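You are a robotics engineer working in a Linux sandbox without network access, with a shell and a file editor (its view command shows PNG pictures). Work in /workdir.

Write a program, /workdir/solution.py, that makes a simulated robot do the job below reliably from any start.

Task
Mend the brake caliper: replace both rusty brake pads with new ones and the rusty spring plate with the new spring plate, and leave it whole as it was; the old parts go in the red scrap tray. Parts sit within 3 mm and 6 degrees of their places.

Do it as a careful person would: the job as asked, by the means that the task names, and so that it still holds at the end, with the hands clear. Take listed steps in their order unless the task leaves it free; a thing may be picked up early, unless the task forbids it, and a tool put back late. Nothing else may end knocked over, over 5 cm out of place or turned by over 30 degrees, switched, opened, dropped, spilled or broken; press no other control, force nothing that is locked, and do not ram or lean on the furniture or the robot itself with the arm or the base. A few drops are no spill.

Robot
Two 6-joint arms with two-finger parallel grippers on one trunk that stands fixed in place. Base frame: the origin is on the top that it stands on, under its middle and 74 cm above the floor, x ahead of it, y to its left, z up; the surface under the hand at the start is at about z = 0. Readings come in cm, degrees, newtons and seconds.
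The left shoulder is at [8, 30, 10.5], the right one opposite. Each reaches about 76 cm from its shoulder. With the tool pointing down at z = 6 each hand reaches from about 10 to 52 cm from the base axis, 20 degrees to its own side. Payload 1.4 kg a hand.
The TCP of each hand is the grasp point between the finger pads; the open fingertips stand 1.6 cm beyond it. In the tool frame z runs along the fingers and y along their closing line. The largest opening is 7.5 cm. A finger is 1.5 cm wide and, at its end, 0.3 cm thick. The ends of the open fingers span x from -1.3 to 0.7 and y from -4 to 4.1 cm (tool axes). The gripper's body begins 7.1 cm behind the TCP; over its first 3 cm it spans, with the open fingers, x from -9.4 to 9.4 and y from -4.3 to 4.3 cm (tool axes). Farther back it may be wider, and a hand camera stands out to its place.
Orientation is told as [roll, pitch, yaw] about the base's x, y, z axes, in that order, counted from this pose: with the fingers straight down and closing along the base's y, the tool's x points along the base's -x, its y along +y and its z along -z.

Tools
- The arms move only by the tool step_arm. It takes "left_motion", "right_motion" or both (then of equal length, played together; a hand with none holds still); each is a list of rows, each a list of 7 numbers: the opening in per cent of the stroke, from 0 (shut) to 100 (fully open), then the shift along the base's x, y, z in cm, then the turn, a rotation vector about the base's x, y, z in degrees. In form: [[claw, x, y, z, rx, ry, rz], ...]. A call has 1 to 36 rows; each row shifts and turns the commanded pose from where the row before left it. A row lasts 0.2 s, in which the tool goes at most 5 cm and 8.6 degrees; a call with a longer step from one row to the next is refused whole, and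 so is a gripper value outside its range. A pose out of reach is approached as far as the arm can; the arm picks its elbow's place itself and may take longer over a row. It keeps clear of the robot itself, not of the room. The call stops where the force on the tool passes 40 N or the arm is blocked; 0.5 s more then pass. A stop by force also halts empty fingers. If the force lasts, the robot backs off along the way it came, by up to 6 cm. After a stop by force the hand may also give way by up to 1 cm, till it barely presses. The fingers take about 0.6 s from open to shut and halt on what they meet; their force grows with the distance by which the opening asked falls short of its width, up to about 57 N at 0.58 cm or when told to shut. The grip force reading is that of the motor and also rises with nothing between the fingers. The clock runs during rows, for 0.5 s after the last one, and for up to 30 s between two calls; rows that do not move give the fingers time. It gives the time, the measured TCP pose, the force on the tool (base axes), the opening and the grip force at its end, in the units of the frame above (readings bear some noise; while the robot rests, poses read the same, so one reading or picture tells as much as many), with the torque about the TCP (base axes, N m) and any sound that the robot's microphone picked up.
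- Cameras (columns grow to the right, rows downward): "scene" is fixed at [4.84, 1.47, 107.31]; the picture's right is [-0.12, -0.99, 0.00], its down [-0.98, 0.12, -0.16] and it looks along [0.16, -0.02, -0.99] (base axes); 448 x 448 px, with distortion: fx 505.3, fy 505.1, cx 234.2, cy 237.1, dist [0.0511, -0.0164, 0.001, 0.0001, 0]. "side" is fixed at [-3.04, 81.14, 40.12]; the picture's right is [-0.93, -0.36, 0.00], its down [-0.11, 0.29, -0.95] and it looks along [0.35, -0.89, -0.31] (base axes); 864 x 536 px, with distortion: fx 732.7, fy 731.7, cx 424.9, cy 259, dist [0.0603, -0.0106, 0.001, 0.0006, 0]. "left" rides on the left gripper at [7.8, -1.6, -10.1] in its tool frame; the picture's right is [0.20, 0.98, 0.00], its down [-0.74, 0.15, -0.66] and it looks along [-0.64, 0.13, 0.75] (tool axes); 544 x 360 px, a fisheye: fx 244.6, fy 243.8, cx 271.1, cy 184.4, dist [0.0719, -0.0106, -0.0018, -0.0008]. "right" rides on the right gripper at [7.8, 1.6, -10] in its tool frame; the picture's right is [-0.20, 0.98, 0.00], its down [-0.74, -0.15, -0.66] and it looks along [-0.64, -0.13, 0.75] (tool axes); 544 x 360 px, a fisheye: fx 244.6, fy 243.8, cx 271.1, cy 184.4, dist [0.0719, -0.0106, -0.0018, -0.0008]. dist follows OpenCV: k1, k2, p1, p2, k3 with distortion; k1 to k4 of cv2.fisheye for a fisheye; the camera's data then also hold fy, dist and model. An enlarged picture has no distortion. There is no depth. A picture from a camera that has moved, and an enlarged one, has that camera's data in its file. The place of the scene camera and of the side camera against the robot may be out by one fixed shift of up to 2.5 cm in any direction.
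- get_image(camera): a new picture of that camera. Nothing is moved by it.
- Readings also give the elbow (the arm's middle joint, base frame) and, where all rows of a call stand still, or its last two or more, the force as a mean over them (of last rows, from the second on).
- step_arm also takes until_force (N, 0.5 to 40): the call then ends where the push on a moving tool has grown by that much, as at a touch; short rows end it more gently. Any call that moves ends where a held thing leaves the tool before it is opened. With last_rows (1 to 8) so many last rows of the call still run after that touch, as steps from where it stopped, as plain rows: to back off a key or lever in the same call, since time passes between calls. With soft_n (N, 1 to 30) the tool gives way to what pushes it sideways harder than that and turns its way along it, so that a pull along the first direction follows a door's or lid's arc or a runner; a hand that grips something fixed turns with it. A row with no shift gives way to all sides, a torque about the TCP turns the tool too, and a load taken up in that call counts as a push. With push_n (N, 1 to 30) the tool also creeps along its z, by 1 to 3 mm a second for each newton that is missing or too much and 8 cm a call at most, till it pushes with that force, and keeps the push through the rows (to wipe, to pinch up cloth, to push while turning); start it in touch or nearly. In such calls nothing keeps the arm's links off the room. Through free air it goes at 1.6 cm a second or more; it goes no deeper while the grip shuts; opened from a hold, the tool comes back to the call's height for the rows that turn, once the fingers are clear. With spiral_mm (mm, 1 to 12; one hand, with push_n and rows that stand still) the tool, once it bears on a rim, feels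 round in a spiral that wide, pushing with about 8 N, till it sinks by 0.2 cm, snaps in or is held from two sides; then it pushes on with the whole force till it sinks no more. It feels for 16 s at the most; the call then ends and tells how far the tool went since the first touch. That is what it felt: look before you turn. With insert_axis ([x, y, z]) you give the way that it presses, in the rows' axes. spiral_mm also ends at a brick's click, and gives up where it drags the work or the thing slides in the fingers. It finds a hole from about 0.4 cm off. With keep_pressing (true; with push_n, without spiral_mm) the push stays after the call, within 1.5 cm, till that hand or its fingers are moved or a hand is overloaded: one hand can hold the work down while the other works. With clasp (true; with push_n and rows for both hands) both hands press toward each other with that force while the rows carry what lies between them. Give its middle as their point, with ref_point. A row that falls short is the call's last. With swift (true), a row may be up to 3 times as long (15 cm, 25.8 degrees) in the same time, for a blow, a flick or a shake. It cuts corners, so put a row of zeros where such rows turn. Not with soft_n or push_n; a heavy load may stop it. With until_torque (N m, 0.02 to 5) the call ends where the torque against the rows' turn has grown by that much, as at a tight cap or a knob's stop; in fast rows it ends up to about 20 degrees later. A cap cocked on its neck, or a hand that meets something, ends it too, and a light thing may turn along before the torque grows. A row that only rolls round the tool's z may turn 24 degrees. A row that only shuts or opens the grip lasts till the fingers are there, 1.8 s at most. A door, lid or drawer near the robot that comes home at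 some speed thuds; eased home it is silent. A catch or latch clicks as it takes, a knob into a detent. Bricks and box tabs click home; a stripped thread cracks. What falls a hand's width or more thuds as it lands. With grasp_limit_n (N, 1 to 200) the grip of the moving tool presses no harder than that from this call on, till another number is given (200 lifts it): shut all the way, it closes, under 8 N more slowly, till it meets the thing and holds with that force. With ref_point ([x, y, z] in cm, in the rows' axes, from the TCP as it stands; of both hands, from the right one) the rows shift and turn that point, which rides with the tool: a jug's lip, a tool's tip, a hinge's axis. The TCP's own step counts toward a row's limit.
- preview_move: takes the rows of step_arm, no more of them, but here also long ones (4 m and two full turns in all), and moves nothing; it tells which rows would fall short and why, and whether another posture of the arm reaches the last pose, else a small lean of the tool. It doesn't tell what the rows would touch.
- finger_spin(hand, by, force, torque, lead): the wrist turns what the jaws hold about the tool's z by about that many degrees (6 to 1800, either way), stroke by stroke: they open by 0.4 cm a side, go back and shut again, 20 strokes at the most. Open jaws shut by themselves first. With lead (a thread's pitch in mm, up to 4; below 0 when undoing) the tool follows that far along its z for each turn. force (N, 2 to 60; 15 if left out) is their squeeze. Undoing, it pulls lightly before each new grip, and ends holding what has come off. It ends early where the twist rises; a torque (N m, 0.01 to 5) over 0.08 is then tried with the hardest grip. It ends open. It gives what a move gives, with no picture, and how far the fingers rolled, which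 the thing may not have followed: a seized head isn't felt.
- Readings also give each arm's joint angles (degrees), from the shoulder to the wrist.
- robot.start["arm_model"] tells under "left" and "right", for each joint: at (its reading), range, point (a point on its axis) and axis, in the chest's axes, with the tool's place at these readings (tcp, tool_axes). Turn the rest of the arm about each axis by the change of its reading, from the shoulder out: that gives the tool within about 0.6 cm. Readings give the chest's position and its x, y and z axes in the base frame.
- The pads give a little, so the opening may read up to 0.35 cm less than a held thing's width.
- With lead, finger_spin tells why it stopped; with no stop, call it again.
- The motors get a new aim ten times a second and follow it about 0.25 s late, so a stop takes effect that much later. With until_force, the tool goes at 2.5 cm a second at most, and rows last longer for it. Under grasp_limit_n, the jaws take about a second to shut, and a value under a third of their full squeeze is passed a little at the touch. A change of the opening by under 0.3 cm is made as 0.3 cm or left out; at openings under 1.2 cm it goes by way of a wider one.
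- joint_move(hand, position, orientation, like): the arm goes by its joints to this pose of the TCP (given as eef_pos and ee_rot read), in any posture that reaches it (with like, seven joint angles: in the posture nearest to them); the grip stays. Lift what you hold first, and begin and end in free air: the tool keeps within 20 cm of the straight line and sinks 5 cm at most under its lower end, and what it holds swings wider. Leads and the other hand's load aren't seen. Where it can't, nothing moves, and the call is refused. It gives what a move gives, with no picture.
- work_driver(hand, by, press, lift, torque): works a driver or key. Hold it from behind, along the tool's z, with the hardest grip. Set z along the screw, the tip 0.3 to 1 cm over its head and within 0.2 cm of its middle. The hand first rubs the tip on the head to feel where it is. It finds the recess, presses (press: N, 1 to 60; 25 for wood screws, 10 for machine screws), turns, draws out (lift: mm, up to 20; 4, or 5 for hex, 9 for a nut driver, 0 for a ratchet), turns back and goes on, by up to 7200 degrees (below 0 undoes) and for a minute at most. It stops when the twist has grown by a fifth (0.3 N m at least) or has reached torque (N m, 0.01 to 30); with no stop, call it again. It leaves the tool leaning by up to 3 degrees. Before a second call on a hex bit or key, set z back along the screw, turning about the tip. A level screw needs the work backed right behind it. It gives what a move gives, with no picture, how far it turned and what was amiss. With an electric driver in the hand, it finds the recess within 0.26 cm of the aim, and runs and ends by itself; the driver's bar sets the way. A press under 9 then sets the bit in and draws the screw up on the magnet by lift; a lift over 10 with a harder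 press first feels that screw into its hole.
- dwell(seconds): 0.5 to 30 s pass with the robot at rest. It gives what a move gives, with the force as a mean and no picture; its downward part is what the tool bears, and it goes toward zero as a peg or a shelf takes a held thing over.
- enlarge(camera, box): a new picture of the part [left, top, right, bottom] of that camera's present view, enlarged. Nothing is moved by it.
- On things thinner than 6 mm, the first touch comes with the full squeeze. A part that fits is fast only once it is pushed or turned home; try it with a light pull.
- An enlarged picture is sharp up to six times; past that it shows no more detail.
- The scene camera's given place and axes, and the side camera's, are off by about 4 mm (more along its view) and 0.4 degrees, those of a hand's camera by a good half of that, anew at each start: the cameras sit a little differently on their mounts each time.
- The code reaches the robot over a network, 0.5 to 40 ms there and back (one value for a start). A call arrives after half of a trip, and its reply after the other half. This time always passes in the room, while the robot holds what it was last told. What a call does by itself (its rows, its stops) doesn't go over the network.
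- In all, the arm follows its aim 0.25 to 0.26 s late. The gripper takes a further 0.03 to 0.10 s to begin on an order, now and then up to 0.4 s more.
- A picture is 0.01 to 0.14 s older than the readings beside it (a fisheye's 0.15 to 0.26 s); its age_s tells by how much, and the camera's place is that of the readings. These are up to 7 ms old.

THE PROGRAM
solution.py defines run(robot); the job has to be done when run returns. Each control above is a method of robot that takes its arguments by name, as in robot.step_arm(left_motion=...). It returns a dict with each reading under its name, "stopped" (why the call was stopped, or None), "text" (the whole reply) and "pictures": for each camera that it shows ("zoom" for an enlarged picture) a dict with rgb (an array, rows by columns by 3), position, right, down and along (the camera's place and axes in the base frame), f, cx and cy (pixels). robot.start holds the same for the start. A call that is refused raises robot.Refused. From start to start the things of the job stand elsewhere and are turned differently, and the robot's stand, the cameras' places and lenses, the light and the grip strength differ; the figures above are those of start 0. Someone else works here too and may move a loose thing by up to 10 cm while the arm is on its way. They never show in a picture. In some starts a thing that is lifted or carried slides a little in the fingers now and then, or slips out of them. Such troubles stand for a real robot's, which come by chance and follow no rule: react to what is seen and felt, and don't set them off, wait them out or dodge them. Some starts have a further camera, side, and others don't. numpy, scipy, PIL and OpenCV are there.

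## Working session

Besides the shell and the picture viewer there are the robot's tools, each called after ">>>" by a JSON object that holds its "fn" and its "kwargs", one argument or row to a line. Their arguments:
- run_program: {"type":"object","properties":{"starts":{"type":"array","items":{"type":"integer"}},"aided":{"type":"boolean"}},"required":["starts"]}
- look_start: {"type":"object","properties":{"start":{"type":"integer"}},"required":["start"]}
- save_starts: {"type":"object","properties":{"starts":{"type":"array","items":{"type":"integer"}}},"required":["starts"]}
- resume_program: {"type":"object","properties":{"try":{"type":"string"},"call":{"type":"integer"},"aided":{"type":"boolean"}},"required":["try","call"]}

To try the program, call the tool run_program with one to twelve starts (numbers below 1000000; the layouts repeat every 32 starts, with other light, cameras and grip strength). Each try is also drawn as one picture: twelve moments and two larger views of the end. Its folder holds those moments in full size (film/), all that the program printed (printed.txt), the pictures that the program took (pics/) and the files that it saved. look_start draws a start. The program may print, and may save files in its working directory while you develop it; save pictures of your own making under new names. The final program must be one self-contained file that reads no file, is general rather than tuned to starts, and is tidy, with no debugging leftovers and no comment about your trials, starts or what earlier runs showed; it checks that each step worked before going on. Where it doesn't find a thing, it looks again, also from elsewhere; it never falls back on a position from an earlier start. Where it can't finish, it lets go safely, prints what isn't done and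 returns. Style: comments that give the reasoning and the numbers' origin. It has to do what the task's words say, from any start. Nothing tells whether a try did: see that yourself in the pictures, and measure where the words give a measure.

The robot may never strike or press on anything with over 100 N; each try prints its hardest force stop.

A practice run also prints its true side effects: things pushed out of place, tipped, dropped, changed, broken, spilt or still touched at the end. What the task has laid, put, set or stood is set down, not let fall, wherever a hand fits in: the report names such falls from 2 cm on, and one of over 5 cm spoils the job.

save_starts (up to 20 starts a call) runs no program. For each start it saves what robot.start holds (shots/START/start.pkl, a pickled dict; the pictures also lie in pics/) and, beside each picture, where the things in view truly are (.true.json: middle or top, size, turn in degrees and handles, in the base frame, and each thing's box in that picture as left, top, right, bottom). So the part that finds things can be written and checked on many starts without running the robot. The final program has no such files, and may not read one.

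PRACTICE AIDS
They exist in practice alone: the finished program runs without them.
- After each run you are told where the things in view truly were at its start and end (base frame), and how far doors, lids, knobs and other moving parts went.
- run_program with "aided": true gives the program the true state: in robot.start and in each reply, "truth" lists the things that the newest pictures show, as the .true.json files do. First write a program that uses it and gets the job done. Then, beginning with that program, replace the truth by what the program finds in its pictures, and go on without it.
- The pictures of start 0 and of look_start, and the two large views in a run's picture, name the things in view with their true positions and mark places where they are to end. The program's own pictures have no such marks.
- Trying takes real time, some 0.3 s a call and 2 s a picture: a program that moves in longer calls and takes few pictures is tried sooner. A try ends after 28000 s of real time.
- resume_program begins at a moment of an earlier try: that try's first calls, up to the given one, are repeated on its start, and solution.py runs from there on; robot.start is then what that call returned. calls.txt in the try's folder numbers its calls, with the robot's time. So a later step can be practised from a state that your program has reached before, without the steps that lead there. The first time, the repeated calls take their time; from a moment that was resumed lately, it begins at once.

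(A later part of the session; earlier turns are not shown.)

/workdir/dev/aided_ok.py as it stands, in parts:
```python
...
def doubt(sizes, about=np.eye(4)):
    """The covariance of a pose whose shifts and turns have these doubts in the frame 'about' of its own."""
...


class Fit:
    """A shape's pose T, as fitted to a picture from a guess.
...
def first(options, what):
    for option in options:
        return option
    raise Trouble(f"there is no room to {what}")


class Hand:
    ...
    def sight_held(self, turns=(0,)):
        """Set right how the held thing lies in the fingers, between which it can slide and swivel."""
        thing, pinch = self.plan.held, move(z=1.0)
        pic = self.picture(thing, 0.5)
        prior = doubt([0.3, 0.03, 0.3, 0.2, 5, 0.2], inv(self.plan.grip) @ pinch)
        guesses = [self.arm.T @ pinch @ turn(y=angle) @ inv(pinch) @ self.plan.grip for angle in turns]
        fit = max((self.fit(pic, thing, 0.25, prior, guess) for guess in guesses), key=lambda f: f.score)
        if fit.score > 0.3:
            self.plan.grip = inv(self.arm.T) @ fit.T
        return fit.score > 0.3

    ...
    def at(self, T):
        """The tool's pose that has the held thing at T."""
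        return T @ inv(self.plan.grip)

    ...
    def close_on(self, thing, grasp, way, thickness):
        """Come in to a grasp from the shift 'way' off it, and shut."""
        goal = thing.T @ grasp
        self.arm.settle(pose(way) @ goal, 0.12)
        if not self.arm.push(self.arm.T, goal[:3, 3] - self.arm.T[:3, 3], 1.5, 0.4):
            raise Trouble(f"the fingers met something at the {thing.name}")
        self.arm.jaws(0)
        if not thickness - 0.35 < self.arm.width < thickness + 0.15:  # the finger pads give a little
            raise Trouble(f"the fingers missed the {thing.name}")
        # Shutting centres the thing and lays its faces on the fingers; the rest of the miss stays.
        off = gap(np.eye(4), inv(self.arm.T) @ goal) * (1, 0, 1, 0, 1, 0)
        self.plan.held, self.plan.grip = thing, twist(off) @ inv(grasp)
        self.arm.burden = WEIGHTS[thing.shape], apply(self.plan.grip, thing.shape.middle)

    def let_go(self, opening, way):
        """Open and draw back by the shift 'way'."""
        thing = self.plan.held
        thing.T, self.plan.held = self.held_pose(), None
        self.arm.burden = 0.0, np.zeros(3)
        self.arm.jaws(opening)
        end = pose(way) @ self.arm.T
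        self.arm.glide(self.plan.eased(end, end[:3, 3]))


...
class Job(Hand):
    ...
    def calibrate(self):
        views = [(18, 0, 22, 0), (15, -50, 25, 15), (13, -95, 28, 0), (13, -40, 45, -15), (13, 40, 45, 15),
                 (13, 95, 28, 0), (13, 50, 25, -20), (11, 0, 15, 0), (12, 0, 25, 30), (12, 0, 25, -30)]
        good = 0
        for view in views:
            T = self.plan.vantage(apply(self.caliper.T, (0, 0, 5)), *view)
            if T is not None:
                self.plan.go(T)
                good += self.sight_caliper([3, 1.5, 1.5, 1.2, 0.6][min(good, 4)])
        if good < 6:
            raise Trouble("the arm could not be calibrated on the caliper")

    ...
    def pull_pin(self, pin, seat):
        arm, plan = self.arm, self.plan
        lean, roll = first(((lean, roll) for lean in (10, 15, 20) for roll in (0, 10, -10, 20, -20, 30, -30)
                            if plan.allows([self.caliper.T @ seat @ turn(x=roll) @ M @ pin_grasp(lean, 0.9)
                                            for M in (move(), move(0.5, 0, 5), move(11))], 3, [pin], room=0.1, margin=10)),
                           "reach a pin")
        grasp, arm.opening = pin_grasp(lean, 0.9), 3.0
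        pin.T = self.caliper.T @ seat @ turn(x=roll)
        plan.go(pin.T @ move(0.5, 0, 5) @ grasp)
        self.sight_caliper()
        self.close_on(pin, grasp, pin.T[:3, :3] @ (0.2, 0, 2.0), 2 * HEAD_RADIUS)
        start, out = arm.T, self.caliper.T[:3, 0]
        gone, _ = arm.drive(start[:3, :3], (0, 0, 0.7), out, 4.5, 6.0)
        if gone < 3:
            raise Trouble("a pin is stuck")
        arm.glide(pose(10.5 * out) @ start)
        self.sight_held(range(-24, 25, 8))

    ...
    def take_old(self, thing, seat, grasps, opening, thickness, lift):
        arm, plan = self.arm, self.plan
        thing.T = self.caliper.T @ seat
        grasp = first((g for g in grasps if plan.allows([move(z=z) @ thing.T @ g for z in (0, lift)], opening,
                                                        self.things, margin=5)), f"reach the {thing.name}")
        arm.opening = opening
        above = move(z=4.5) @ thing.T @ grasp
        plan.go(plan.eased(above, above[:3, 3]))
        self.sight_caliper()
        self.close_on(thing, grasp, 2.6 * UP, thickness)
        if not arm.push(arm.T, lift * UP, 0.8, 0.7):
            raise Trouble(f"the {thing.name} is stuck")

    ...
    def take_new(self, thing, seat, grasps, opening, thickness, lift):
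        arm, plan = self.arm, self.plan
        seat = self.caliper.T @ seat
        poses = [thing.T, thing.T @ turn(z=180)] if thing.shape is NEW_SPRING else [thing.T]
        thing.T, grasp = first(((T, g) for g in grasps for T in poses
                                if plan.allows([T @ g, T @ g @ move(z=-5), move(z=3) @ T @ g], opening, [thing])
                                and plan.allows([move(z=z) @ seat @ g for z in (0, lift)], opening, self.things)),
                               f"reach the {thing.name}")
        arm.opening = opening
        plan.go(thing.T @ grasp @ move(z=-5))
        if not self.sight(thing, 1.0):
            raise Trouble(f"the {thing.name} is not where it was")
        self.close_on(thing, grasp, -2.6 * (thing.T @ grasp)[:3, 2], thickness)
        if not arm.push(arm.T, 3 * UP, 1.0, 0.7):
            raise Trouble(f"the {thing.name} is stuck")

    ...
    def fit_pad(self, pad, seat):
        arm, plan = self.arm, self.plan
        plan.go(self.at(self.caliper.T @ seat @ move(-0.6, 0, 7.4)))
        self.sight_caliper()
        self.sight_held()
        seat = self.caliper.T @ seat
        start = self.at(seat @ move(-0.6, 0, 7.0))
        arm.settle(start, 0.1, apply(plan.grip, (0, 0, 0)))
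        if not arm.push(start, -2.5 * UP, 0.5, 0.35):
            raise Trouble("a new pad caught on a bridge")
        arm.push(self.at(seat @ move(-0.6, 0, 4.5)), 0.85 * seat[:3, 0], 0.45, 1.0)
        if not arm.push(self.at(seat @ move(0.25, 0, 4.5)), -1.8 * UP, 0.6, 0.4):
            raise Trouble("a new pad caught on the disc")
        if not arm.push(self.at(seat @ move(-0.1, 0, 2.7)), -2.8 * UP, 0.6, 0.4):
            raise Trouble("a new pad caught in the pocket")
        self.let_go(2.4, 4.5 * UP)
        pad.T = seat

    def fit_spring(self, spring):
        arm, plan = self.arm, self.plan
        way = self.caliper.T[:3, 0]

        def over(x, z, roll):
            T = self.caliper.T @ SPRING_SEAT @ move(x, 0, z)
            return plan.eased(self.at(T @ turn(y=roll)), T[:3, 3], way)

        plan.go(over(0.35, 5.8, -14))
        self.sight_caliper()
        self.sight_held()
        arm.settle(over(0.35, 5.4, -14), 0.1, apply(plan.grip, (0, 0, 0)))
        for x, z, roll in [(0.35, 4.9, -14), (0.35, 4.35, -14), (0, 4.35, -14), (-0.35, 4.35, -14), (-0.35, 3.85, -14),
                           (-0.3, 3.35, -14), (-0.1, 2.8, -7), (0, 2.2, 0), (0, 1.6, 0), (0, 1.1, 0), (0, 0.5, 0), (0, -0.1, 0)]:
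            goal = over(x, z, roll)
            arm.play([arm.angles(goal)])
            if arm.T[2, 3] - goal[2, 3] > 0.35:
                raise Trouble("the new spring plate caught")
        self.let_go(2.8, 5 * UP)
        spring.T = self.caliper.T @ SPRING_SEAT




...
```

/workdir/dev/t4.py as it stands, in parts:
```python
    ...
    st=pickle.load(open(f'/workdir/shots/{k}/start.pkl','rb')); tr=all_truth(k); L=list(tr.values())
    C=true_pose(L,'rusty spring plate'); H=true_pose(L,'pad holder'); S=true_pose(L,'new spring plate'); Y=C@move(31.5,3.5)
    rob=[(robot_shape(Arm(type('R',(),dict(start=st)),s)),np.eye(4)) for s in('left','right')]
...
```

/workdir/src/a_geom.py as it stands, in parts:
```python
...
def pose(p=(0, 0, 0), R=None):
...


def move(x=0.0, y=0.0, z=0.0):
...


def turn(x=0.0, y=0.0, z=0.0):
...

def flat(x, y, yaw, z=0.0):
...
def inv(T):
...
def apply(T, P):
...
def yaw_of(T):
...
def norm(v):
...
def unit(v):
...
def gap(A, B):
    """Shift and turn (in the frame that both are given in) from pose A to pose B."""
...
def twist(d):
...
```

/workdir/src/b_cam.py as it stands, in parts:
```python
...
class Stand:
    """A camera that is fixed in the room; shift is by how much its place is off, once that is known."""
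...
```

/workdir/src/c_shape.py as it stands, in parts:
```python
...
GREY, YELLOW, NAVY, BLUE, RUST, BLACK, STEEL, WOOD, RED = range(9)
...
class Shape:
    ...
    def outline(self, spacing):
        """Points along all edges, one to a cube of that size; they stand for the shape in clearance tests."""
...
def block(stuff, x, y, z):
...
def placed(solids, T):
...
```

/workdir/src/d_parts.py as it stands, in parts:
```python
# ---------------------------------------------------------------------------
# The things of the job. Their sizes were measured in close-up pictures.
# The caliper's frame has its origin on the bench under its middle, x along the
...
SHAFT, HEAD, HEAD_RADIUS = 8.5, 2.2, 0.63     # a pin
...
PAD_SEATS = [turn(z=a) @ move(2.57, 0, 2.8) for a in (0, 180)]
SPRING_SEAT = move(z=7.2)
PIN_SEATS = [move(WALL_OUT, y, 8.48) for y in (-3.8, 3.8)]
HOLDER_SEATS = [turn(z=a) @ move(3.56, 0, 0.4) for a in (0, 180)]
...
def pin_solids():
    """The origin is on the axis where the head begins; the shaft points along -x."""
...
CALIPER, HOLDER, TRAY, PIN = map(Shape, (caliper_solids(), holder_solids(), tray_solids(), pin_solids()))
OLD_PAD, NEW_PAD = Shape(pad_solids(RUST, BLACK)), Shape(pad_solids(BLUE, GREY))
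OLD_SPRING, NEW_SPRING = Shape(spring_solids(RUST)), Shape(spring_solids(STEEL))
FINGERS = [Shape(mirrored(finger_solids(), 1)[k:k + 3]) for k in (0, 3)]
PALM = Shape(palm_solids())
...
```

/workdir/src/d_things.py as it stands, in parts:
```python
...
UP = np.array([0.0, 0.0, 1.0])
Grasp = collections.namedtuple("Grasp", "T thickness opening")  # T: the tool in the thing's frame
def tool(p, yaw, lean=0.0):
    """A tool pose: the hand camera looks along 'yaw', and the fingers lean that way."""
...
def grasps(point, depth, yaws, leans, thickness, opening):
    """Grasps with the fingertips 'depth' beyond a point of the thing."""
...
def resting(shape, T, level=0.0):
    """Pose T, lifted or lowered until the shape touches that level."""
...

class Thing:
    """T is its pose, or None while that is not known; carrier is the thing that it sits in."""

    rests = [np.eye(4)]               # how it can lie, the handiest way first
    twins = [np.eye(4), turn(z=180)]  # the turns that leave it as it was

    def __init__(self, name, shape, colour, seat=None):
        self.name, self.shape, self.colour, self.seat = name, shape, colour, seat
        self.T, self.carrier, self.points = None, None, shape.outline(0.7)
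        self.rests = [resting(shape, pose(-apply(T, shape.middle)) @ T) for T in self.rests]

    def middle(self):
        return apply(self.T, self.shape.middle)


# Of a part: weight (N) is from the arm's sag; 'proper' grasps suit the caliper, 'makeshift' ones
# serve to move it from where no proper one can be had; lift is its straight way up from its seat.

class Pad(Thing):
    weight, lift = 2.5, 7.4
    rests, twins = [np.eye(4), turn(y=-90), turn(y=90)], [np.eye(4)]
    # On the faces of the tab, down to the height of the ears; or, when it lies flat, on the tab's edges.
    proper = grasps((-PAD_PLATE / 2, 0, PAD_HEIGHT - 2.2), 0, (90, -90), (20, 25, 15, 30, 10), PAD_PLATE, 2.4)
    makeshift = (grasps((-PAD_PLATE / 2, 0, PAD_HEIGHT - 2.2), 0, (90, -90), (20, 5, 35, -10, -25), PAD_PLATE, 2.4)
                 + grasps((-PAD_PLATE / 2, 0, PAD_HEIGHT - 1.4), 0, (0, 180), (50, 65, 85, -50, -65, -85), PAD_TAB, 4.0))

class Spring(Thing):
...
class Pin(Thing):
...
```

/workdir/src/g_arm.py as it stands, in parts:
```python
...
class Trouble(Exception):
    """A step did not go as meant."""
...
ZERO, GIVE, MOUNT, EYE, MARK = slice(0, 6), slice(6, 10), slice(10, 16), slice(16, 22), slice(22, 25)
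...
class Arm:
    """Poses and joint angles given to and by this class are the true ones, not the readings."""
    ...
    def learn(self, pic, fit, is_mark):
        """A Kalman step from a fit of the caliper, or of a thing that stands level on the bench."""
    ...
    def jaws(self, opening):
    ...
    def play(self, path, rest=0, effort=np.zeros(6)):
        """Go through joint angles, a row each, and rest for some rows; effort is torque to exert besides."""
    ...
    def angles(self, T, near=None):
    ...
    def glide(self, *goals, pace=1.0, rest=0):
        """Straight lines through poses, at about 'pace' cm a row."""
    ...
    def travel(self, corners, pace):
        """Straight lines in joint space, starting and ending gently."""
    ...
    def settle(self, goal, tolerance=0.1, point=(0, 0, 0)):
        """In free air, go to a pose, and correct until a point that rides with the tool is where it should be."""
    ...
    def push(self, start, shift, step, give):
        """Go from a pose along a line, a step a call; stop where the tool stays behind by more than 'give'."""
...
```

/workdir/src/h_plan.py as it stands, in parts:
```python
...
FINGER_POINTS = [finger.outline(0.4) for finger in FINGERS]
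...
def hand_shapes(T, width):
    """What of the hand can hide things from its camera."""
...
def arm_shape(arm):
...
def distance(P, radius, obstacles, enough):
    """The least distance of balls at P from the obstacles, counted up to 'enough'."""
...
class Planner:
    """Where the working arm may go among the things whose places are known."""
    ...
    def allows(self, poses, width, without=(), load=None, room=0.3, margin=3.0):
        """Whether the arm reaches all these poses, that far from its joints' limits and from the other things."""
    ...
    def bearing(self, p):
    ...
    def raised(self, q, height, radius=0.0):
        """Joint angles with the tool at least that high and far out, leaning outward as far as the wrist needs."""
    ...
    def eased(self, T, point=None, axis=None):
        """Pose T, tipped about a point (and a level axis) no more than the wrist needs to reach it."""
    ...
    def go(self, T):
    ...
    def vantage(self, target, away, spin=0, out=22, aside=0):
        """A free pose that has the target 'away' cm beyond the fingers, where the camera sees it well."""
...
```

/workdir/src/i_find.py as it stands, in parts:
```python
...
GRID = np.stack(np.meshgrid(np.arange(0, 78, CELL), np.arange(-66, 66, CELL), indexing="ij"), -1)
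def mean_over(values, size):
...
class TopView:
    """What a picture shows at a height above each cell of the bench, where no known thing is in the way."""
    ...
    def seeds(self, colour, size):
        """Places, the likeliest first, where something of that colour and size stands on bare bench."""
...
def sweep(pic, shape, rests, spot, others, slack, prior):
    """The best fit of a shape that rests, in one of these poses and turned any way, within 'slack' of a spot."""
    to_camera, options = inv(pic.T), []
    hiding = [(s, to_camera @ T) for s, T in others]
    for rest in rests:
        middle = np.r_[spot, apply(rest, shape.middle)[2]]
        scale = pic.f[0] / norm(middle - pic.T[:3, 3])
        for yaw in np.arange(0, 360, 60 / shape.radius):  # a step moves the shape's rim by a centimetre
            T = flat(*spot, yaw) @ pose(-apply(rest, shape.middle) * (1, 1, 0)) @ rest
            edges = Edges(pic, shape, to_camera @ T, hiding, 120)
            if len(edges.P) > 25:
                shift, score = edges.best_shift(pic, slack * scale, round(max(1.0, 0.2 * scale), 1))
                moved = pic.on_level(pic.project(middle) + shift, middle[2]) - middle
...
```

```bash
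cd /workdir && python3 - <<'E'
s=open('src/d_things.py').read()
a=s.index("class Thing:"); b=s.index("# Of a part:")
s=s[:a]+'''class Thing:
    """offset is its pose in its carrier, the thing that it sits in, or else on the bench; None while not known."""

    rests = [np.eye(4)]               # how it can lie, the handiest way first
    twins = [np.eye(4), turn(z=180)]  # the turns that leave it as it was

    def __init__(self, name, shape, colour, carrier=None, offset=None, seat=None):
        self.name, self.shape, self.colour, self.points = name, shape, colour, shape.outline(0.7)
        self.carrier, self.offset, self.seat = carrier, offset, seat
        self.rests = [resting(shape, pose(-apply(T, shape.middle)) @ T) for T in self.rests]

    @property
    def T(self):
        if self.carrier is None:
            return self.offset
        return None if self.carrier.T is None else self.carrier.T @ self.offset

    def put(self, T, carrier=None):
        self.carrier, self.offset = carrier, T if carrier is None else inv(carrier.T) @ T

    def middle(self):
        return apply(self.T, self.shape.middle)


'''+s[b:]
open('src/d_things.py','w').write(s)
s=open('src/i_find.py').read()
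s=s.replace('''        middle = np.r_[spot, apply(rest, shape.middle)[2]]
''','''        middle = np.r_[spot, apply(rest, shape.middle)[2]]
''').replace("T = flat(*spot, yaw) @ pose(-apply(rest, shape.middle) * (1, 1, 0)) @ rest","T = flat(*spot, yaw) @ rest")
open('src/i_find.py','w').write(s)
E
cat > src/i_sight.py <<'E'
# ---------------------------------------------------------------------------
# Looking
# ---------------------------------------------------------------------------

# Where an arm looks over the bench from: its bearing, and how far the camera is turned, both toward the other arm.
LOOKOUTS = [(-20, 80), (55, -80), (25, 0), (10, 80), (20, -80), (65, 0), (-20, 0), (50, 80), (-40, -80)]
SEEN = 0.3  # a right fit has 0.4 to 0.7 of its edges in the picture, a wrong one up to about 0.25


class Eyes:
    """An arm with its camera, the fixed cameras, and what they have shown of the things; the caliper is the first."""

    def __init__(self, robot, side, things):
        self.arm, self.things, self.caliper = Arm(robot, side), things, things[0]
        self.plan = Planner(self.arm, things)
        self.stands = [Stand(robot, name) for name in ("scene", "side") if name in robot.start["pictures"]]
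        self.bare = np.zeros(GRID.shape[:2], bool)  # where the bench was seen to be free

    def look_out(self, bearing, spin):
        """Go to a pose near the arm's foot that is higher than all things on the bench."""
        inward = -np.sign(self.arm.real.base[1])
        self.plan.go(flat(*self.arm.real.base[:2], inward * bearing) @ tool((22, 0, 28), 0, 32) @ turn(z=-inward * spin))

    def park(self):
        self.look_out(-52, 0)

    def around(self, *sought):
        """All else that may show in a picture."""
        if self.plan.held:
            self.plan.held.put(self.arm.T @ self.plan.grip)
        others = [(t.shape, t.T) for t in self.things if t not in sought and t.T is not None]
        return others + hand_shapes(self.arm.T, self.arm.width)

    def picture(self, thing, margin=0.0):
        self.around()
        box = block(GREY, *zip(thing.shape.low - margin, thing.shape.high + margin))[0][1]
        return self.arm.picture(apply(thing.T, box if margin else thing.shape.corners))

    def fit(self, pic, thing, slack, prior, guess=None):
        return Fit(pic, thing.shape, thing.T if guess is None else guess, self.around(thing), slack, prior)

    def sweep_at(self, camera, thing, spot, slack):
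        """The best fit of a thing, with what sits in it, that rests any way near a spot."""
        riders = [t for t in self.things if t.carrier is thing]
        shape = Shape(thing.shape.solids + sum((placed(t.shape.solids, t.offset) for t in riders), []))
        reach = (slack + 0.8 * shape.radius) * np.array([-1, 1])
        pic = camera.picture(block(GREY, spot[0] + reach, spot[1] + reach, (0, shape.high[2]))[0][1])
        prior = [1, 1, 0.3, 0.6, 0.6, 6] if camera.aligned else [2, 2, 1.5, 3, 3, 6]
        return sweep(pic, shape, thing.rests, spot, self.around(thing, *riders), slack, prior)

    # -- things whose places are nearly known

    def sight_caliper(self, slack=0.25):
        """Set the arm's calibration right by a look at the caliper; gives the picture if that worked."""
        caliper, guess = self.caliper, self.caliper.T
        if slack > 2:
            rough = self.sweep_at(self.arm, caliper, guess[:2, 3], 2 * slack)
            guess = min((rough.T @ M for M in caliper.twins), key=lambda T: norm(gap(T, caliper.T)[3:])) if rough else guess
        pic = self.picture(caliper, slack if slack > 1 else 0)
        fit = self.fit(pic, caliper, min(slack, 1.5), doubt([slack] * 3 + [3 * slack] * 3, move(z=6)), guess)
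        if fit.score < SEEN or fit.count < 200 or not self.arm.learn(pic, fit, True):
            return None
        change = flat(*self.arm.error[MARK]) @ inv(caliper.T)
        for thing in self.things:
            if thing.carrier is None and thing.T is not None:
                thing.put(change @ thing.T)
        return pic

    def sight(self, thing, slack):
        """Set right the place of a thing that rests on something level; tells whether it is there."""
        pic = self.picture(thing, slack) if thing.shape.radius < 15 else self.arm.picture()
        fit = self.fit(pic, thing, slack, doubt([slack, slack, 0.15, 0.5, 0.5, 8], inv(thing.T) @ pose(thing.middle())))
        if fit.score > SEEN:
            thing.put(fit.T, thing.carrier)
        return fit.score > SEEN

    def sight_held(self):
        """Set right how the held thing lies in the fingers, between which it can slide and swivel."""
        thing, pinch = self.plan.held, move(z=1.0)
        pic, fits = self.picture(thing, 0.5), []
        prior = doubt([0.3, 0.03, 0.3, 0.2, 5, 0.2], inv(self.plan.grip) @ pinch)
        for angle in (0, 8, -8, 16, -16, 24, -24):
            guess = self.arm.T @ pinch @ turn(y=angle) @ inv(pinch) @ self.plan.grip
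            fits.append(self.fit(pic, thing, 0.25 if angle == 0 else 0.6, prior, guess))
            if fits[0].score > 0.45:
                break
        fit = max(fits, key=lambda f: f.score)
        if fit.score > SEEN:
            self.plan.grip = inv(self.arm.T) @ fit.T
        return fit.score > SEEN

    # -- things whose places are not known

    def views(self):
        """The cameras to search with, in turn; the arm moves on before each of its views."""
        self.park()
        yield from self.stands
        for lookout in LOOKOUTS:
            try:
                self.look_out(*lookout)
            except Trouble:
                continue
            yield self.arm

    def seek(self, *things, least=1):
        """Find things on the bench, in view after view, and note on the way where the bench is bare."""
        for thing in things:
            thing.put(None)
        for count, camera in enumerate(self.views(), 1):
            pic = camera.picture()
            robot = self.plan.fixed + ([] if camera is self.arm else [(arm_shape(self.arm), np.eye(4))])
            for thing in (t for t in things if t.T is None):
                size = 1.1 * thing.shape.radius
                for spot in TopView(pic, thing.sought_at, self.around() + robot).seeds(thing.colour, size)[:3]:
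                    fit = self.sweep_at(camera, thing, spot, 2 + 0.45 * size)
                    if fit and fit.score > SEEN + 0.05:
                        thing.put(fit.T)
                        break
            if camera.aligned:
                self.bare |= TopView(pic, 0, self.around() + robot).bare
            if count >= least and all(t.T is not None for t in things):
                return
        missing = [t.name for t in things if t.T is None]
        if missing:
            raise Trouble("not found: " + ", ".join(missing))

    # -- calibration

    def calibrate(self):
        """Learn the errors of the arm and the fixed cameras from views of the caliper, and where the pins' heads are."""
        views = [(18, 0, 22, 0), (15, -50, 25, 15), (13, -95, 28, 0), (13, -40, 45, -15), (13, 40, 45, 15),
                 (13, 95, 28, 0), (13, 50, 25, -20), (11, 0, 15, 0), (12, 0, 25, 30), (12, 0, 25, -30)]
        caliper, good, heads = self.caliper, 0, np.zeros(2)
        self.arm.error[MARK] = *caliper.T[:2, 3], yaw_of(caliper.T)
        caliper.put(flat(*self.arm.error[MARK]))
        for view in views:
            T = self.plan.vantage(apply(caliper.T, (0, 0, 5)), *view)
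            if T is not None:
                self.plan.go(T)
                pic = self.sight_caliper([3, 1.5, 1.5, 1.2, 0.6][min(good, 4)])
                good += pic is not None
                for k, M in enumerate(caliper.twins if pic else []):
                    others = [(caliper.shape, caliper.T), *hand_shapes(self.arm.T, self.arm.width)]
                    fit = Fit(pic, HEADS, caliper.T @ M, others, 0.1, doubt([0.05] * 3 + [0.2] * 3))
                    heads[k] += (fit.score - SEEN) * fit.count
        if good < 6:
            raise Trouble("the arm could not be calibrated on the caliper")
        self.arm.error[MARK][2] += 180 * heads.argmax()
        caliper.put(flat(*self.arm.error[MARK]))
        self.arm.aligned = True
        self.park()
        for stand in self.stands:
            fit = self.sweep_at(stand, caliper, caliper.T[:2, 3], 6)
            stand.aligned = bool(fit and fit.score > SEEN)
            if stand.aligned:
                stand.shift = pose(apply(caliper.T, (0, 0, 5)) - apply(fit.T, (0, 0, 5)))
        self.stands = [stand for stand in self.stands if stand.aligned]


E
python3 - <<'E'
s=open('/workdir/src/i_sight.py').read()
s=s.replace("TopView(pic, thing.sought_at, self","TopView(pic, SEEN_AT[thing.colour], self")
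s=s.replace("SEEN = 0.3 ","SEEN_AT = {YELLOW: 5, BLUE: 4, RED: 2, RUST: 1, STEEL: 1}  # about the height of what shows a thing's colour\nSEEN = 0.3 ")
open('/workdir/src/i_sight.py','w').write(s)
s=open('/workdir/src/d_parts.py').read()
s=s.replace("FINGERS = [","HEADS = Shape(sum((placed(pin_solids()[:1], T) for T in PIN_SEATS), []))\nFINGERS = [")
open('/workdir/src/d_parts.py','w').write(s)
E
cat > src/j_hand.py <<'E'
# ---------------------------------------------------------------------------
# Taking hold, setting down and letting go
# ---------------------------------------------------------------------------

def first(options, what):
    for option in options:
        return option
    raise Trouble(f"there is no room to {what}")


class Hand(Eyes):
    def at(self, T):
        """The tool's pose that has the held thing at T."""
        return T @ inv(self.plan.grip)

    def held_pose(self):
        return self.arm.T @ self.plan.grip

    def close_on(self, thing, grasp, way):
        """Come in to a grasp from the shift 'way' off it, and shut."""
        arm, goal = self.arm, thing.T @ grasp.T
        arm.settle(pose(way) @ goal, 0.12)
        if not arm.push(arm.T, goal[:3, 3] - arm.T[:3, 3], 1.5, 0.4):
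            raise Trouble(f"the fingers met something at the {thing.name}")
        arm.jaws(0)
        if not grasp.thickness - 0.35 < arm.width < grasp.thickness + 0.15:  # the finger pads give a little
            arm.jaws(grasp.opening)
            raise Trouble(f"the fingers missed the {thing.name}")
        # Shutting centres the thing and lays its faces on the fingers; the rest of the miss stays.
        off = gap(np.eye(4), inv(arm.T) @ goal) * (1, 0, 1, 0, 1, 0)
        self.plan.held, self.plan.grip = thing, twist(off) @ inv(grasp.T)
        arm.burden = thing.weight, apply(self.plan.grip, thing.shape.middle)

    def let_go(self, opening, way):
        """Open and draw back by the shift 'way'."""
        self.plan.held, self.arm.burden = None, (0.0, np.zeros(3))
        self.arm.jaws(opening)
        self.arm.glide(self.plan.eased(pose(way) @ self.arm.T))

    def rise(self, height):
        """Straight up, feeling for a catch; where the wrist must tip, it does so in the plane of the caliper's pads."""
        start, n = self.arm.T, int(np.ceil(height / 0.8))
        for k in range(1, n + 1):
            goal = self.plan.eased(move(z=height * k / n) @ start, axis=self.caliper.T[:3, 0])
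            self.arm.play([self.arm.angles(goal)])
            if goal[2, 3] - self.arm.T[2, 3] > 0.7:
                raise Trouble("the hand is caught")

    # -- on the bench

    def holds(self, thing, T, options):
        """Those of the grasps by which the thing can be taken from pose T, each with the twin of T that it needs."""
        for grasp, twin in itertools.product(options, thing.twins):
            goal = T @ twin @ grasp.T
            if goal[2, 2] < -0.6 and self.plan.allows([goal, move(z=2.6) @ goal], grasp.opening, [thing]):
                yield T @ twin, grasp

    def pick(self, thing, T, grasp):
        self.arm.opening = grasp.opening
        thing.put(T, thing.carrier)
        self.plan.go(self.plan.eased(move(z=4.5) @ T @ grasp.T))
        if not self.sight(thing, 1.0):
            raise Trouble(f"the {thing.name} is not where it was")
        self.close_on(thing, grasp, 2.6 * UP)
        self.rise(3)

    def clearings(self, thing):
        """Places within easy reach where the bench is bare, the roomiest first."""
        spots, share = GRID[::6, ::6].reshape(-1, 2), mean_over(self.bare, 13)[::6, ::6].ravel()
        keep = (np.abs(np.linalg.norm(spots - self.arm.real.base[:2], axis=1) - 31) < 6) & (share > 0.8)
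        obstacles = self.plan.obstacles(thing)
        merit = [distance(np.array([(*p, 1)]), np.zeros(1), obstacles, 11) + 20 * bare - 0.05 * norm(p - self.caliper.T[:2, 3])
                 for p, bare in zip(spots[keep], share[keep])]
        return spots[keep][np.argsort(merit)[::-1]]

    def places(self, thing, grip, rest, wanted):
        """Where the thing, held so, can be set down in that resting pose, and then be taken by a wanted grasp."""
        upright = rest @ inv(grip)
        if upright[2, 2] > -0.6:
            return
        for spot in self.clearings(thing)[:8]:
            facing = self.plan.bearing(spot) - np.degrees(np.arctan2(-upright[1, 0], -upright[0, 0]))
            for more in (0, 30, -30, 60, -60, 90, -90, 120, -120, 150, -150, 180):
                T = flat(*spot, facing + more) @ rest
                poses = [move(z=z) @ T @ inv(grip) for z in (0.5, 3)]
                if (self.plan.allows(poses, 4, [thing], apply(grip, thing.points), margin=6)
                        and (not wanted or any(True for _ in self.holds(thing, T, wanted)))):
                    yield T

    def set_down(self, place):
        arm, thing = self.arm, self.plan.held
        self.plan.go(move(z=3) @ self.at(place))
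        self.sight_held()
        goal = self.at(place)
        goal = move(z=max(0.15 - apply(goal, FINGER_POINTS[0])[:, 2].min(), 0.05)) @ goal
        arm.settle(move(z=1) @ goal, 0.15)
        arm.push(move(z=1) @ goal, -UP, 0.5, 0.4)
        thing.put(place)
        self.let_go(arm.width + 1.4, 5 * UP)
        if not self.sight(thing, 1.5):
            raise Trouble(f"the {thing.name} did not stay where it was put")

    def lay_down(self, wanted=()):
        thing = self.plan.held
        self.set_down(first((T for rest in thing.rests for T in self.places(thing, self.plan.grip, rest, wanted)),
                            f"lay the {thing.name} down"))

    def fetch(self, thing, wanted):
        """Take a thing up by a wanted grasp; where none can be had, set the thing down in a handier way first."""
        for _ in range(3):
            for T, grasp in self.holds(thing, thing.T, wanted):
                return self.pick(thing, T, grasp)
            now = np.argmax([rest[2, :3] @ (thing.T @ twin)[2, :3] for rest in thing.rests for twin in thing.twins])
            handier = thing.rests[:max(now // len(thing.twins), 1)]
            T, grasp, place = first(((T, grasp, place) for rest in handier
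                                     for T, grasp in self.holds(thing, thing.T, thing.makeshift)
                                     for place in self.places(thing, inv(grasp.T), rest, wanted if rest is handier[0] else ())),
                                    f"reach the {thing.name}")
            self.pick(thing, T, grasp)
            self.set_down(place)
        raise Trouble(f"the {thing.name} could not be turned right")


E
cat > src/k_job.py <<'E'
# ---------------------------------------------------------------------------
# The job
# ---------------------------------------------------------------------------

ROLLS = (0, 10, -10, 20, -20, 30, -30)  # a pin is round, so the hand may stand at any of these turns about it


class Job(Hand):
    def __init__(self, robot):
        caliper = Thing("caliper", CALIPER, YELLOW)
        self.tray, self.holder = Thing("tray", TRAY, RED), Thing("pad holder", HOLDER, BLUE)
        self.pins = [Pin("pin", PIN, STEEL, caliper, T, T) for T in PIN_SEATS]
        self.old = [Spring("rusty spring plate", OLD_SPRING, RUST, caliper, SPRING_SEAT, SPRING_SEAT)]
        self.old += [Pad("rusty pad", OLD_PAD, RUST, caliper, T, T) for T in PAD_SEATS]
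        self.pads = [Pad("new pad", NEW_PAD, BLUE, self.holder, *Ts) for Ts in zip(HOLDER_SEATS, PAD_SEATS)]
        self.spring = Spring("new spring plate", NEW_SPRING, STEEL, seat=SPRING_SEAT)
        things = [caliper, self.tray, self.holder, *self.pins, *self.old, *self.pads, self.spring]
        self.both = [Eyes(robot, side, things) for side in ("left", "right")]
        self.robot, self.todo = robot, []

    def begin(self):
        """Get both arms out of the view, find the caliper, and give the work to the arm that is nearer to it."""
        for eyes in self.both:
            eyes.arm.travel([eyes.plan.raised(eyes.arm.q, 27)], 5)
            eyes.park()
        for eyes, other in (self.both, self.both[::-1]):
            eyes.plan.fixed.append((arm_shape(other.arm), np.eye(4)))
        for eyes in self.both:
            if eyes.caliper.T is None:
                with contextlib.suppress(Trouble):
                    eyes.seek(eyes.caliper)
                eyes.park()
        if eyes.caliper.T is None:
            raise Trouble("not found: caliper")
        self.__dict__.update(min(self.both, key=lambda e: norm(e.arm.real.base - e.caliper.middle())).__dict__)
        self.calibrate()
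        self.seek(self.tray, self.holder, self.spring, least=len(self.stands) + 2)

    # -- in the caliper

    def seated(self, part):
        """Look from where the hand is whether a part sits in its seat, and note where it is if it is near by."""
        seat = self.caliper.T @ part.seat
        sizes = [1.0, 0.05, 0.05, 0.5, 0.5, 0.5] if part.shape is PIN else [0.15, 0.15, 0.3, 1.5, 1.5, 1.5]
        part.put(seat, self.caliper)
        fit = self.fit(self.picture(part, 1.0), part, 0.5, doubt(sizes, pose(part.shape.middle)))
        if fit.score < SEEN:
            return False
        off = gap(seat @ pose(part.shape.middle), fit.T @ pose(part.shape.middle))
        if norm(off[:3]) > 0.35 or norm(off[3:]) > 5:
            part.put(fit.T, self.caliper)
            return False
        return True

    def suited(self, part):
        """The grasps with which the arm reaches all along a part's way in and out."""
        seat = self.caliper.T @ part.seat
        return [g for g in part.proper if self.plan.allows([move(z=z) @ seat @ g.T for z in (0, part.lift)],
                                                           g.opening, self.things, margin=4)]

    def draw(self, part):
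        """Lift a pad or a spring plate out of the caliper."""
        grasp = first(self.suited(part), f"reach the {part.name}")
        self.arm.opening = grasp.opening
        self.plan.go(self.plan.eased(move(z=4.5) @ part.T @ grasp.T))
        self.sight_caliper()
        self.close_on(part, grasp, 2.6 * UP)
        self.rise(max(part.lift, 5.5))

    def fit_pad(self, pad):
        arm, plan = self.arm, self.plan
        self.take_up(pad, self.suited(pad))
        plan.go(self.at(self.caliper.T @ pad.seat @ move(-0.6, 0, 7.4)))
        self.sight_caliper()
        self.sight_held()
        seat = self.caliper.T @ pad.seat
        # In between the bridges, well clear of the wall; then along the wall past the disc's top; then down freely.
        start = self.at(seat @ move(-0.6, 0, 7.0))
        arm.settle(start, 0.1, apply(plan.grip, (0, 0, 0)))
        if not arm.push(start, -2.5 * UP, 0.5, 0.35):
            raise Trouble("a new pad caught on a bridge")
        arm.push(self.at(seat @ move(-0.6, 0, 4.5)), 0.85 * seat[:3, 0], 0.45, 1.0)
        if not arm.push(self.at(seat @ move(0.25, 0, 4.5)), -1.8 * UP, 0.6, 0.4):
            raise Trouble("a new pad caught on the disc")
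        arm.push(self.at(seat @ move(-0.1, 0, 2.7)), -2.8 * UP, 0.6, 0.4)
        self.leave(pad, 2.4, 4.5 * UP)

    def fit_spring(self, spring):
        arm, plan = self.arm, self.plan
        self.take_up(spring, self.suited(spring))

        def over(x, z, roll):
            T = self.caliper.T @ SPRING_SEAT @ move(x, 0, z)
            return plan.eased(self.at(T @ turn(y=roll)), T[:3, 3], self.caliper.T[:3, 0])

        plan.go(over(0.35, 5.8, -14))
        self.sight_caliper()
        self.sight_held()
        # It has 0.1 cm of play between the pads' tabs. So it is rolled, goes in with its low side first,
        # and is laid against that tab before the high side follows.
        arm.settle(over(0.35, 5.4, -14), 0.1, apply(plan.grip, (0, 0, 0)))
        for x, z, roll in [(0.35, 4.9, -14), (0.35, 4.35, -14), (0, 4.35, -14), (-0.35, 4.35, -14), (-0.35, 3.85, -14),
                           (-0.3, 3.35, -14), (-0.1, 2.8, -7), (0, 2.2, 0), (0, 1.6, 0), (0, 1.1, 0), (0, 0.5, 0), (0, -0.1, 0)]:
            goal = over(x, z, roll)
            arm.play([arm.angles(goal)])
            if arm.T[2, 3] - goal[2, 3] > 0.4 and z > 0:
                raise Trouble("the new spring plate caught")
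        self.leave(spring, 2.8, 5 * UP)

    def leave(self, part, opening, way):
        """Let go of a part that has gone down into its seat, and see that it sits there."""
        if apply(inv(self.caliper.T @ part.seat), self.held_pose()[:3, 3])[2] > 0.7:
            raise Trouble(f"the {part.name} did not go all the way in")
        part.put(self.caliper.T @ part.seat, self.caliper)
        self.let_go(opening, way)
        if not self.seated(part):
            raise Trouble(f"the {part.name} does not sit right")

    def take_up(self, part, wanted):
        if self.plan.held is not part:
            self.draw(part) if part.carrier is self.caliper else self.fetch(part, wanted)

    # -- pins

    def pull_pin(self, pin):
        arm, plan = self.arm, self.plan
        options = [Grasp(turn(x=roll) @ g.T, g.thickness, g.opening)
                   for g in grasps((1.4, 0, 0), 0.9, (0,), (10, 15, 20), 2 * HEAD_RADIUS, 3.0) for roll in ROLLS]
        grasp = first((g for g in options if plan.allows([pin.T @ M @ g.T for M in (move(), move(0.5, 0, 5), move(11))],
                                                         g.opening, [pin], room=0.1, margin=10)), "reach a pin")
        up = unit((pin.T @ grasp.T)[:3, 2] * (1, 1, 1))
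        arm.opening = grasp.opening
E
echo
```

```text
(no output)
```

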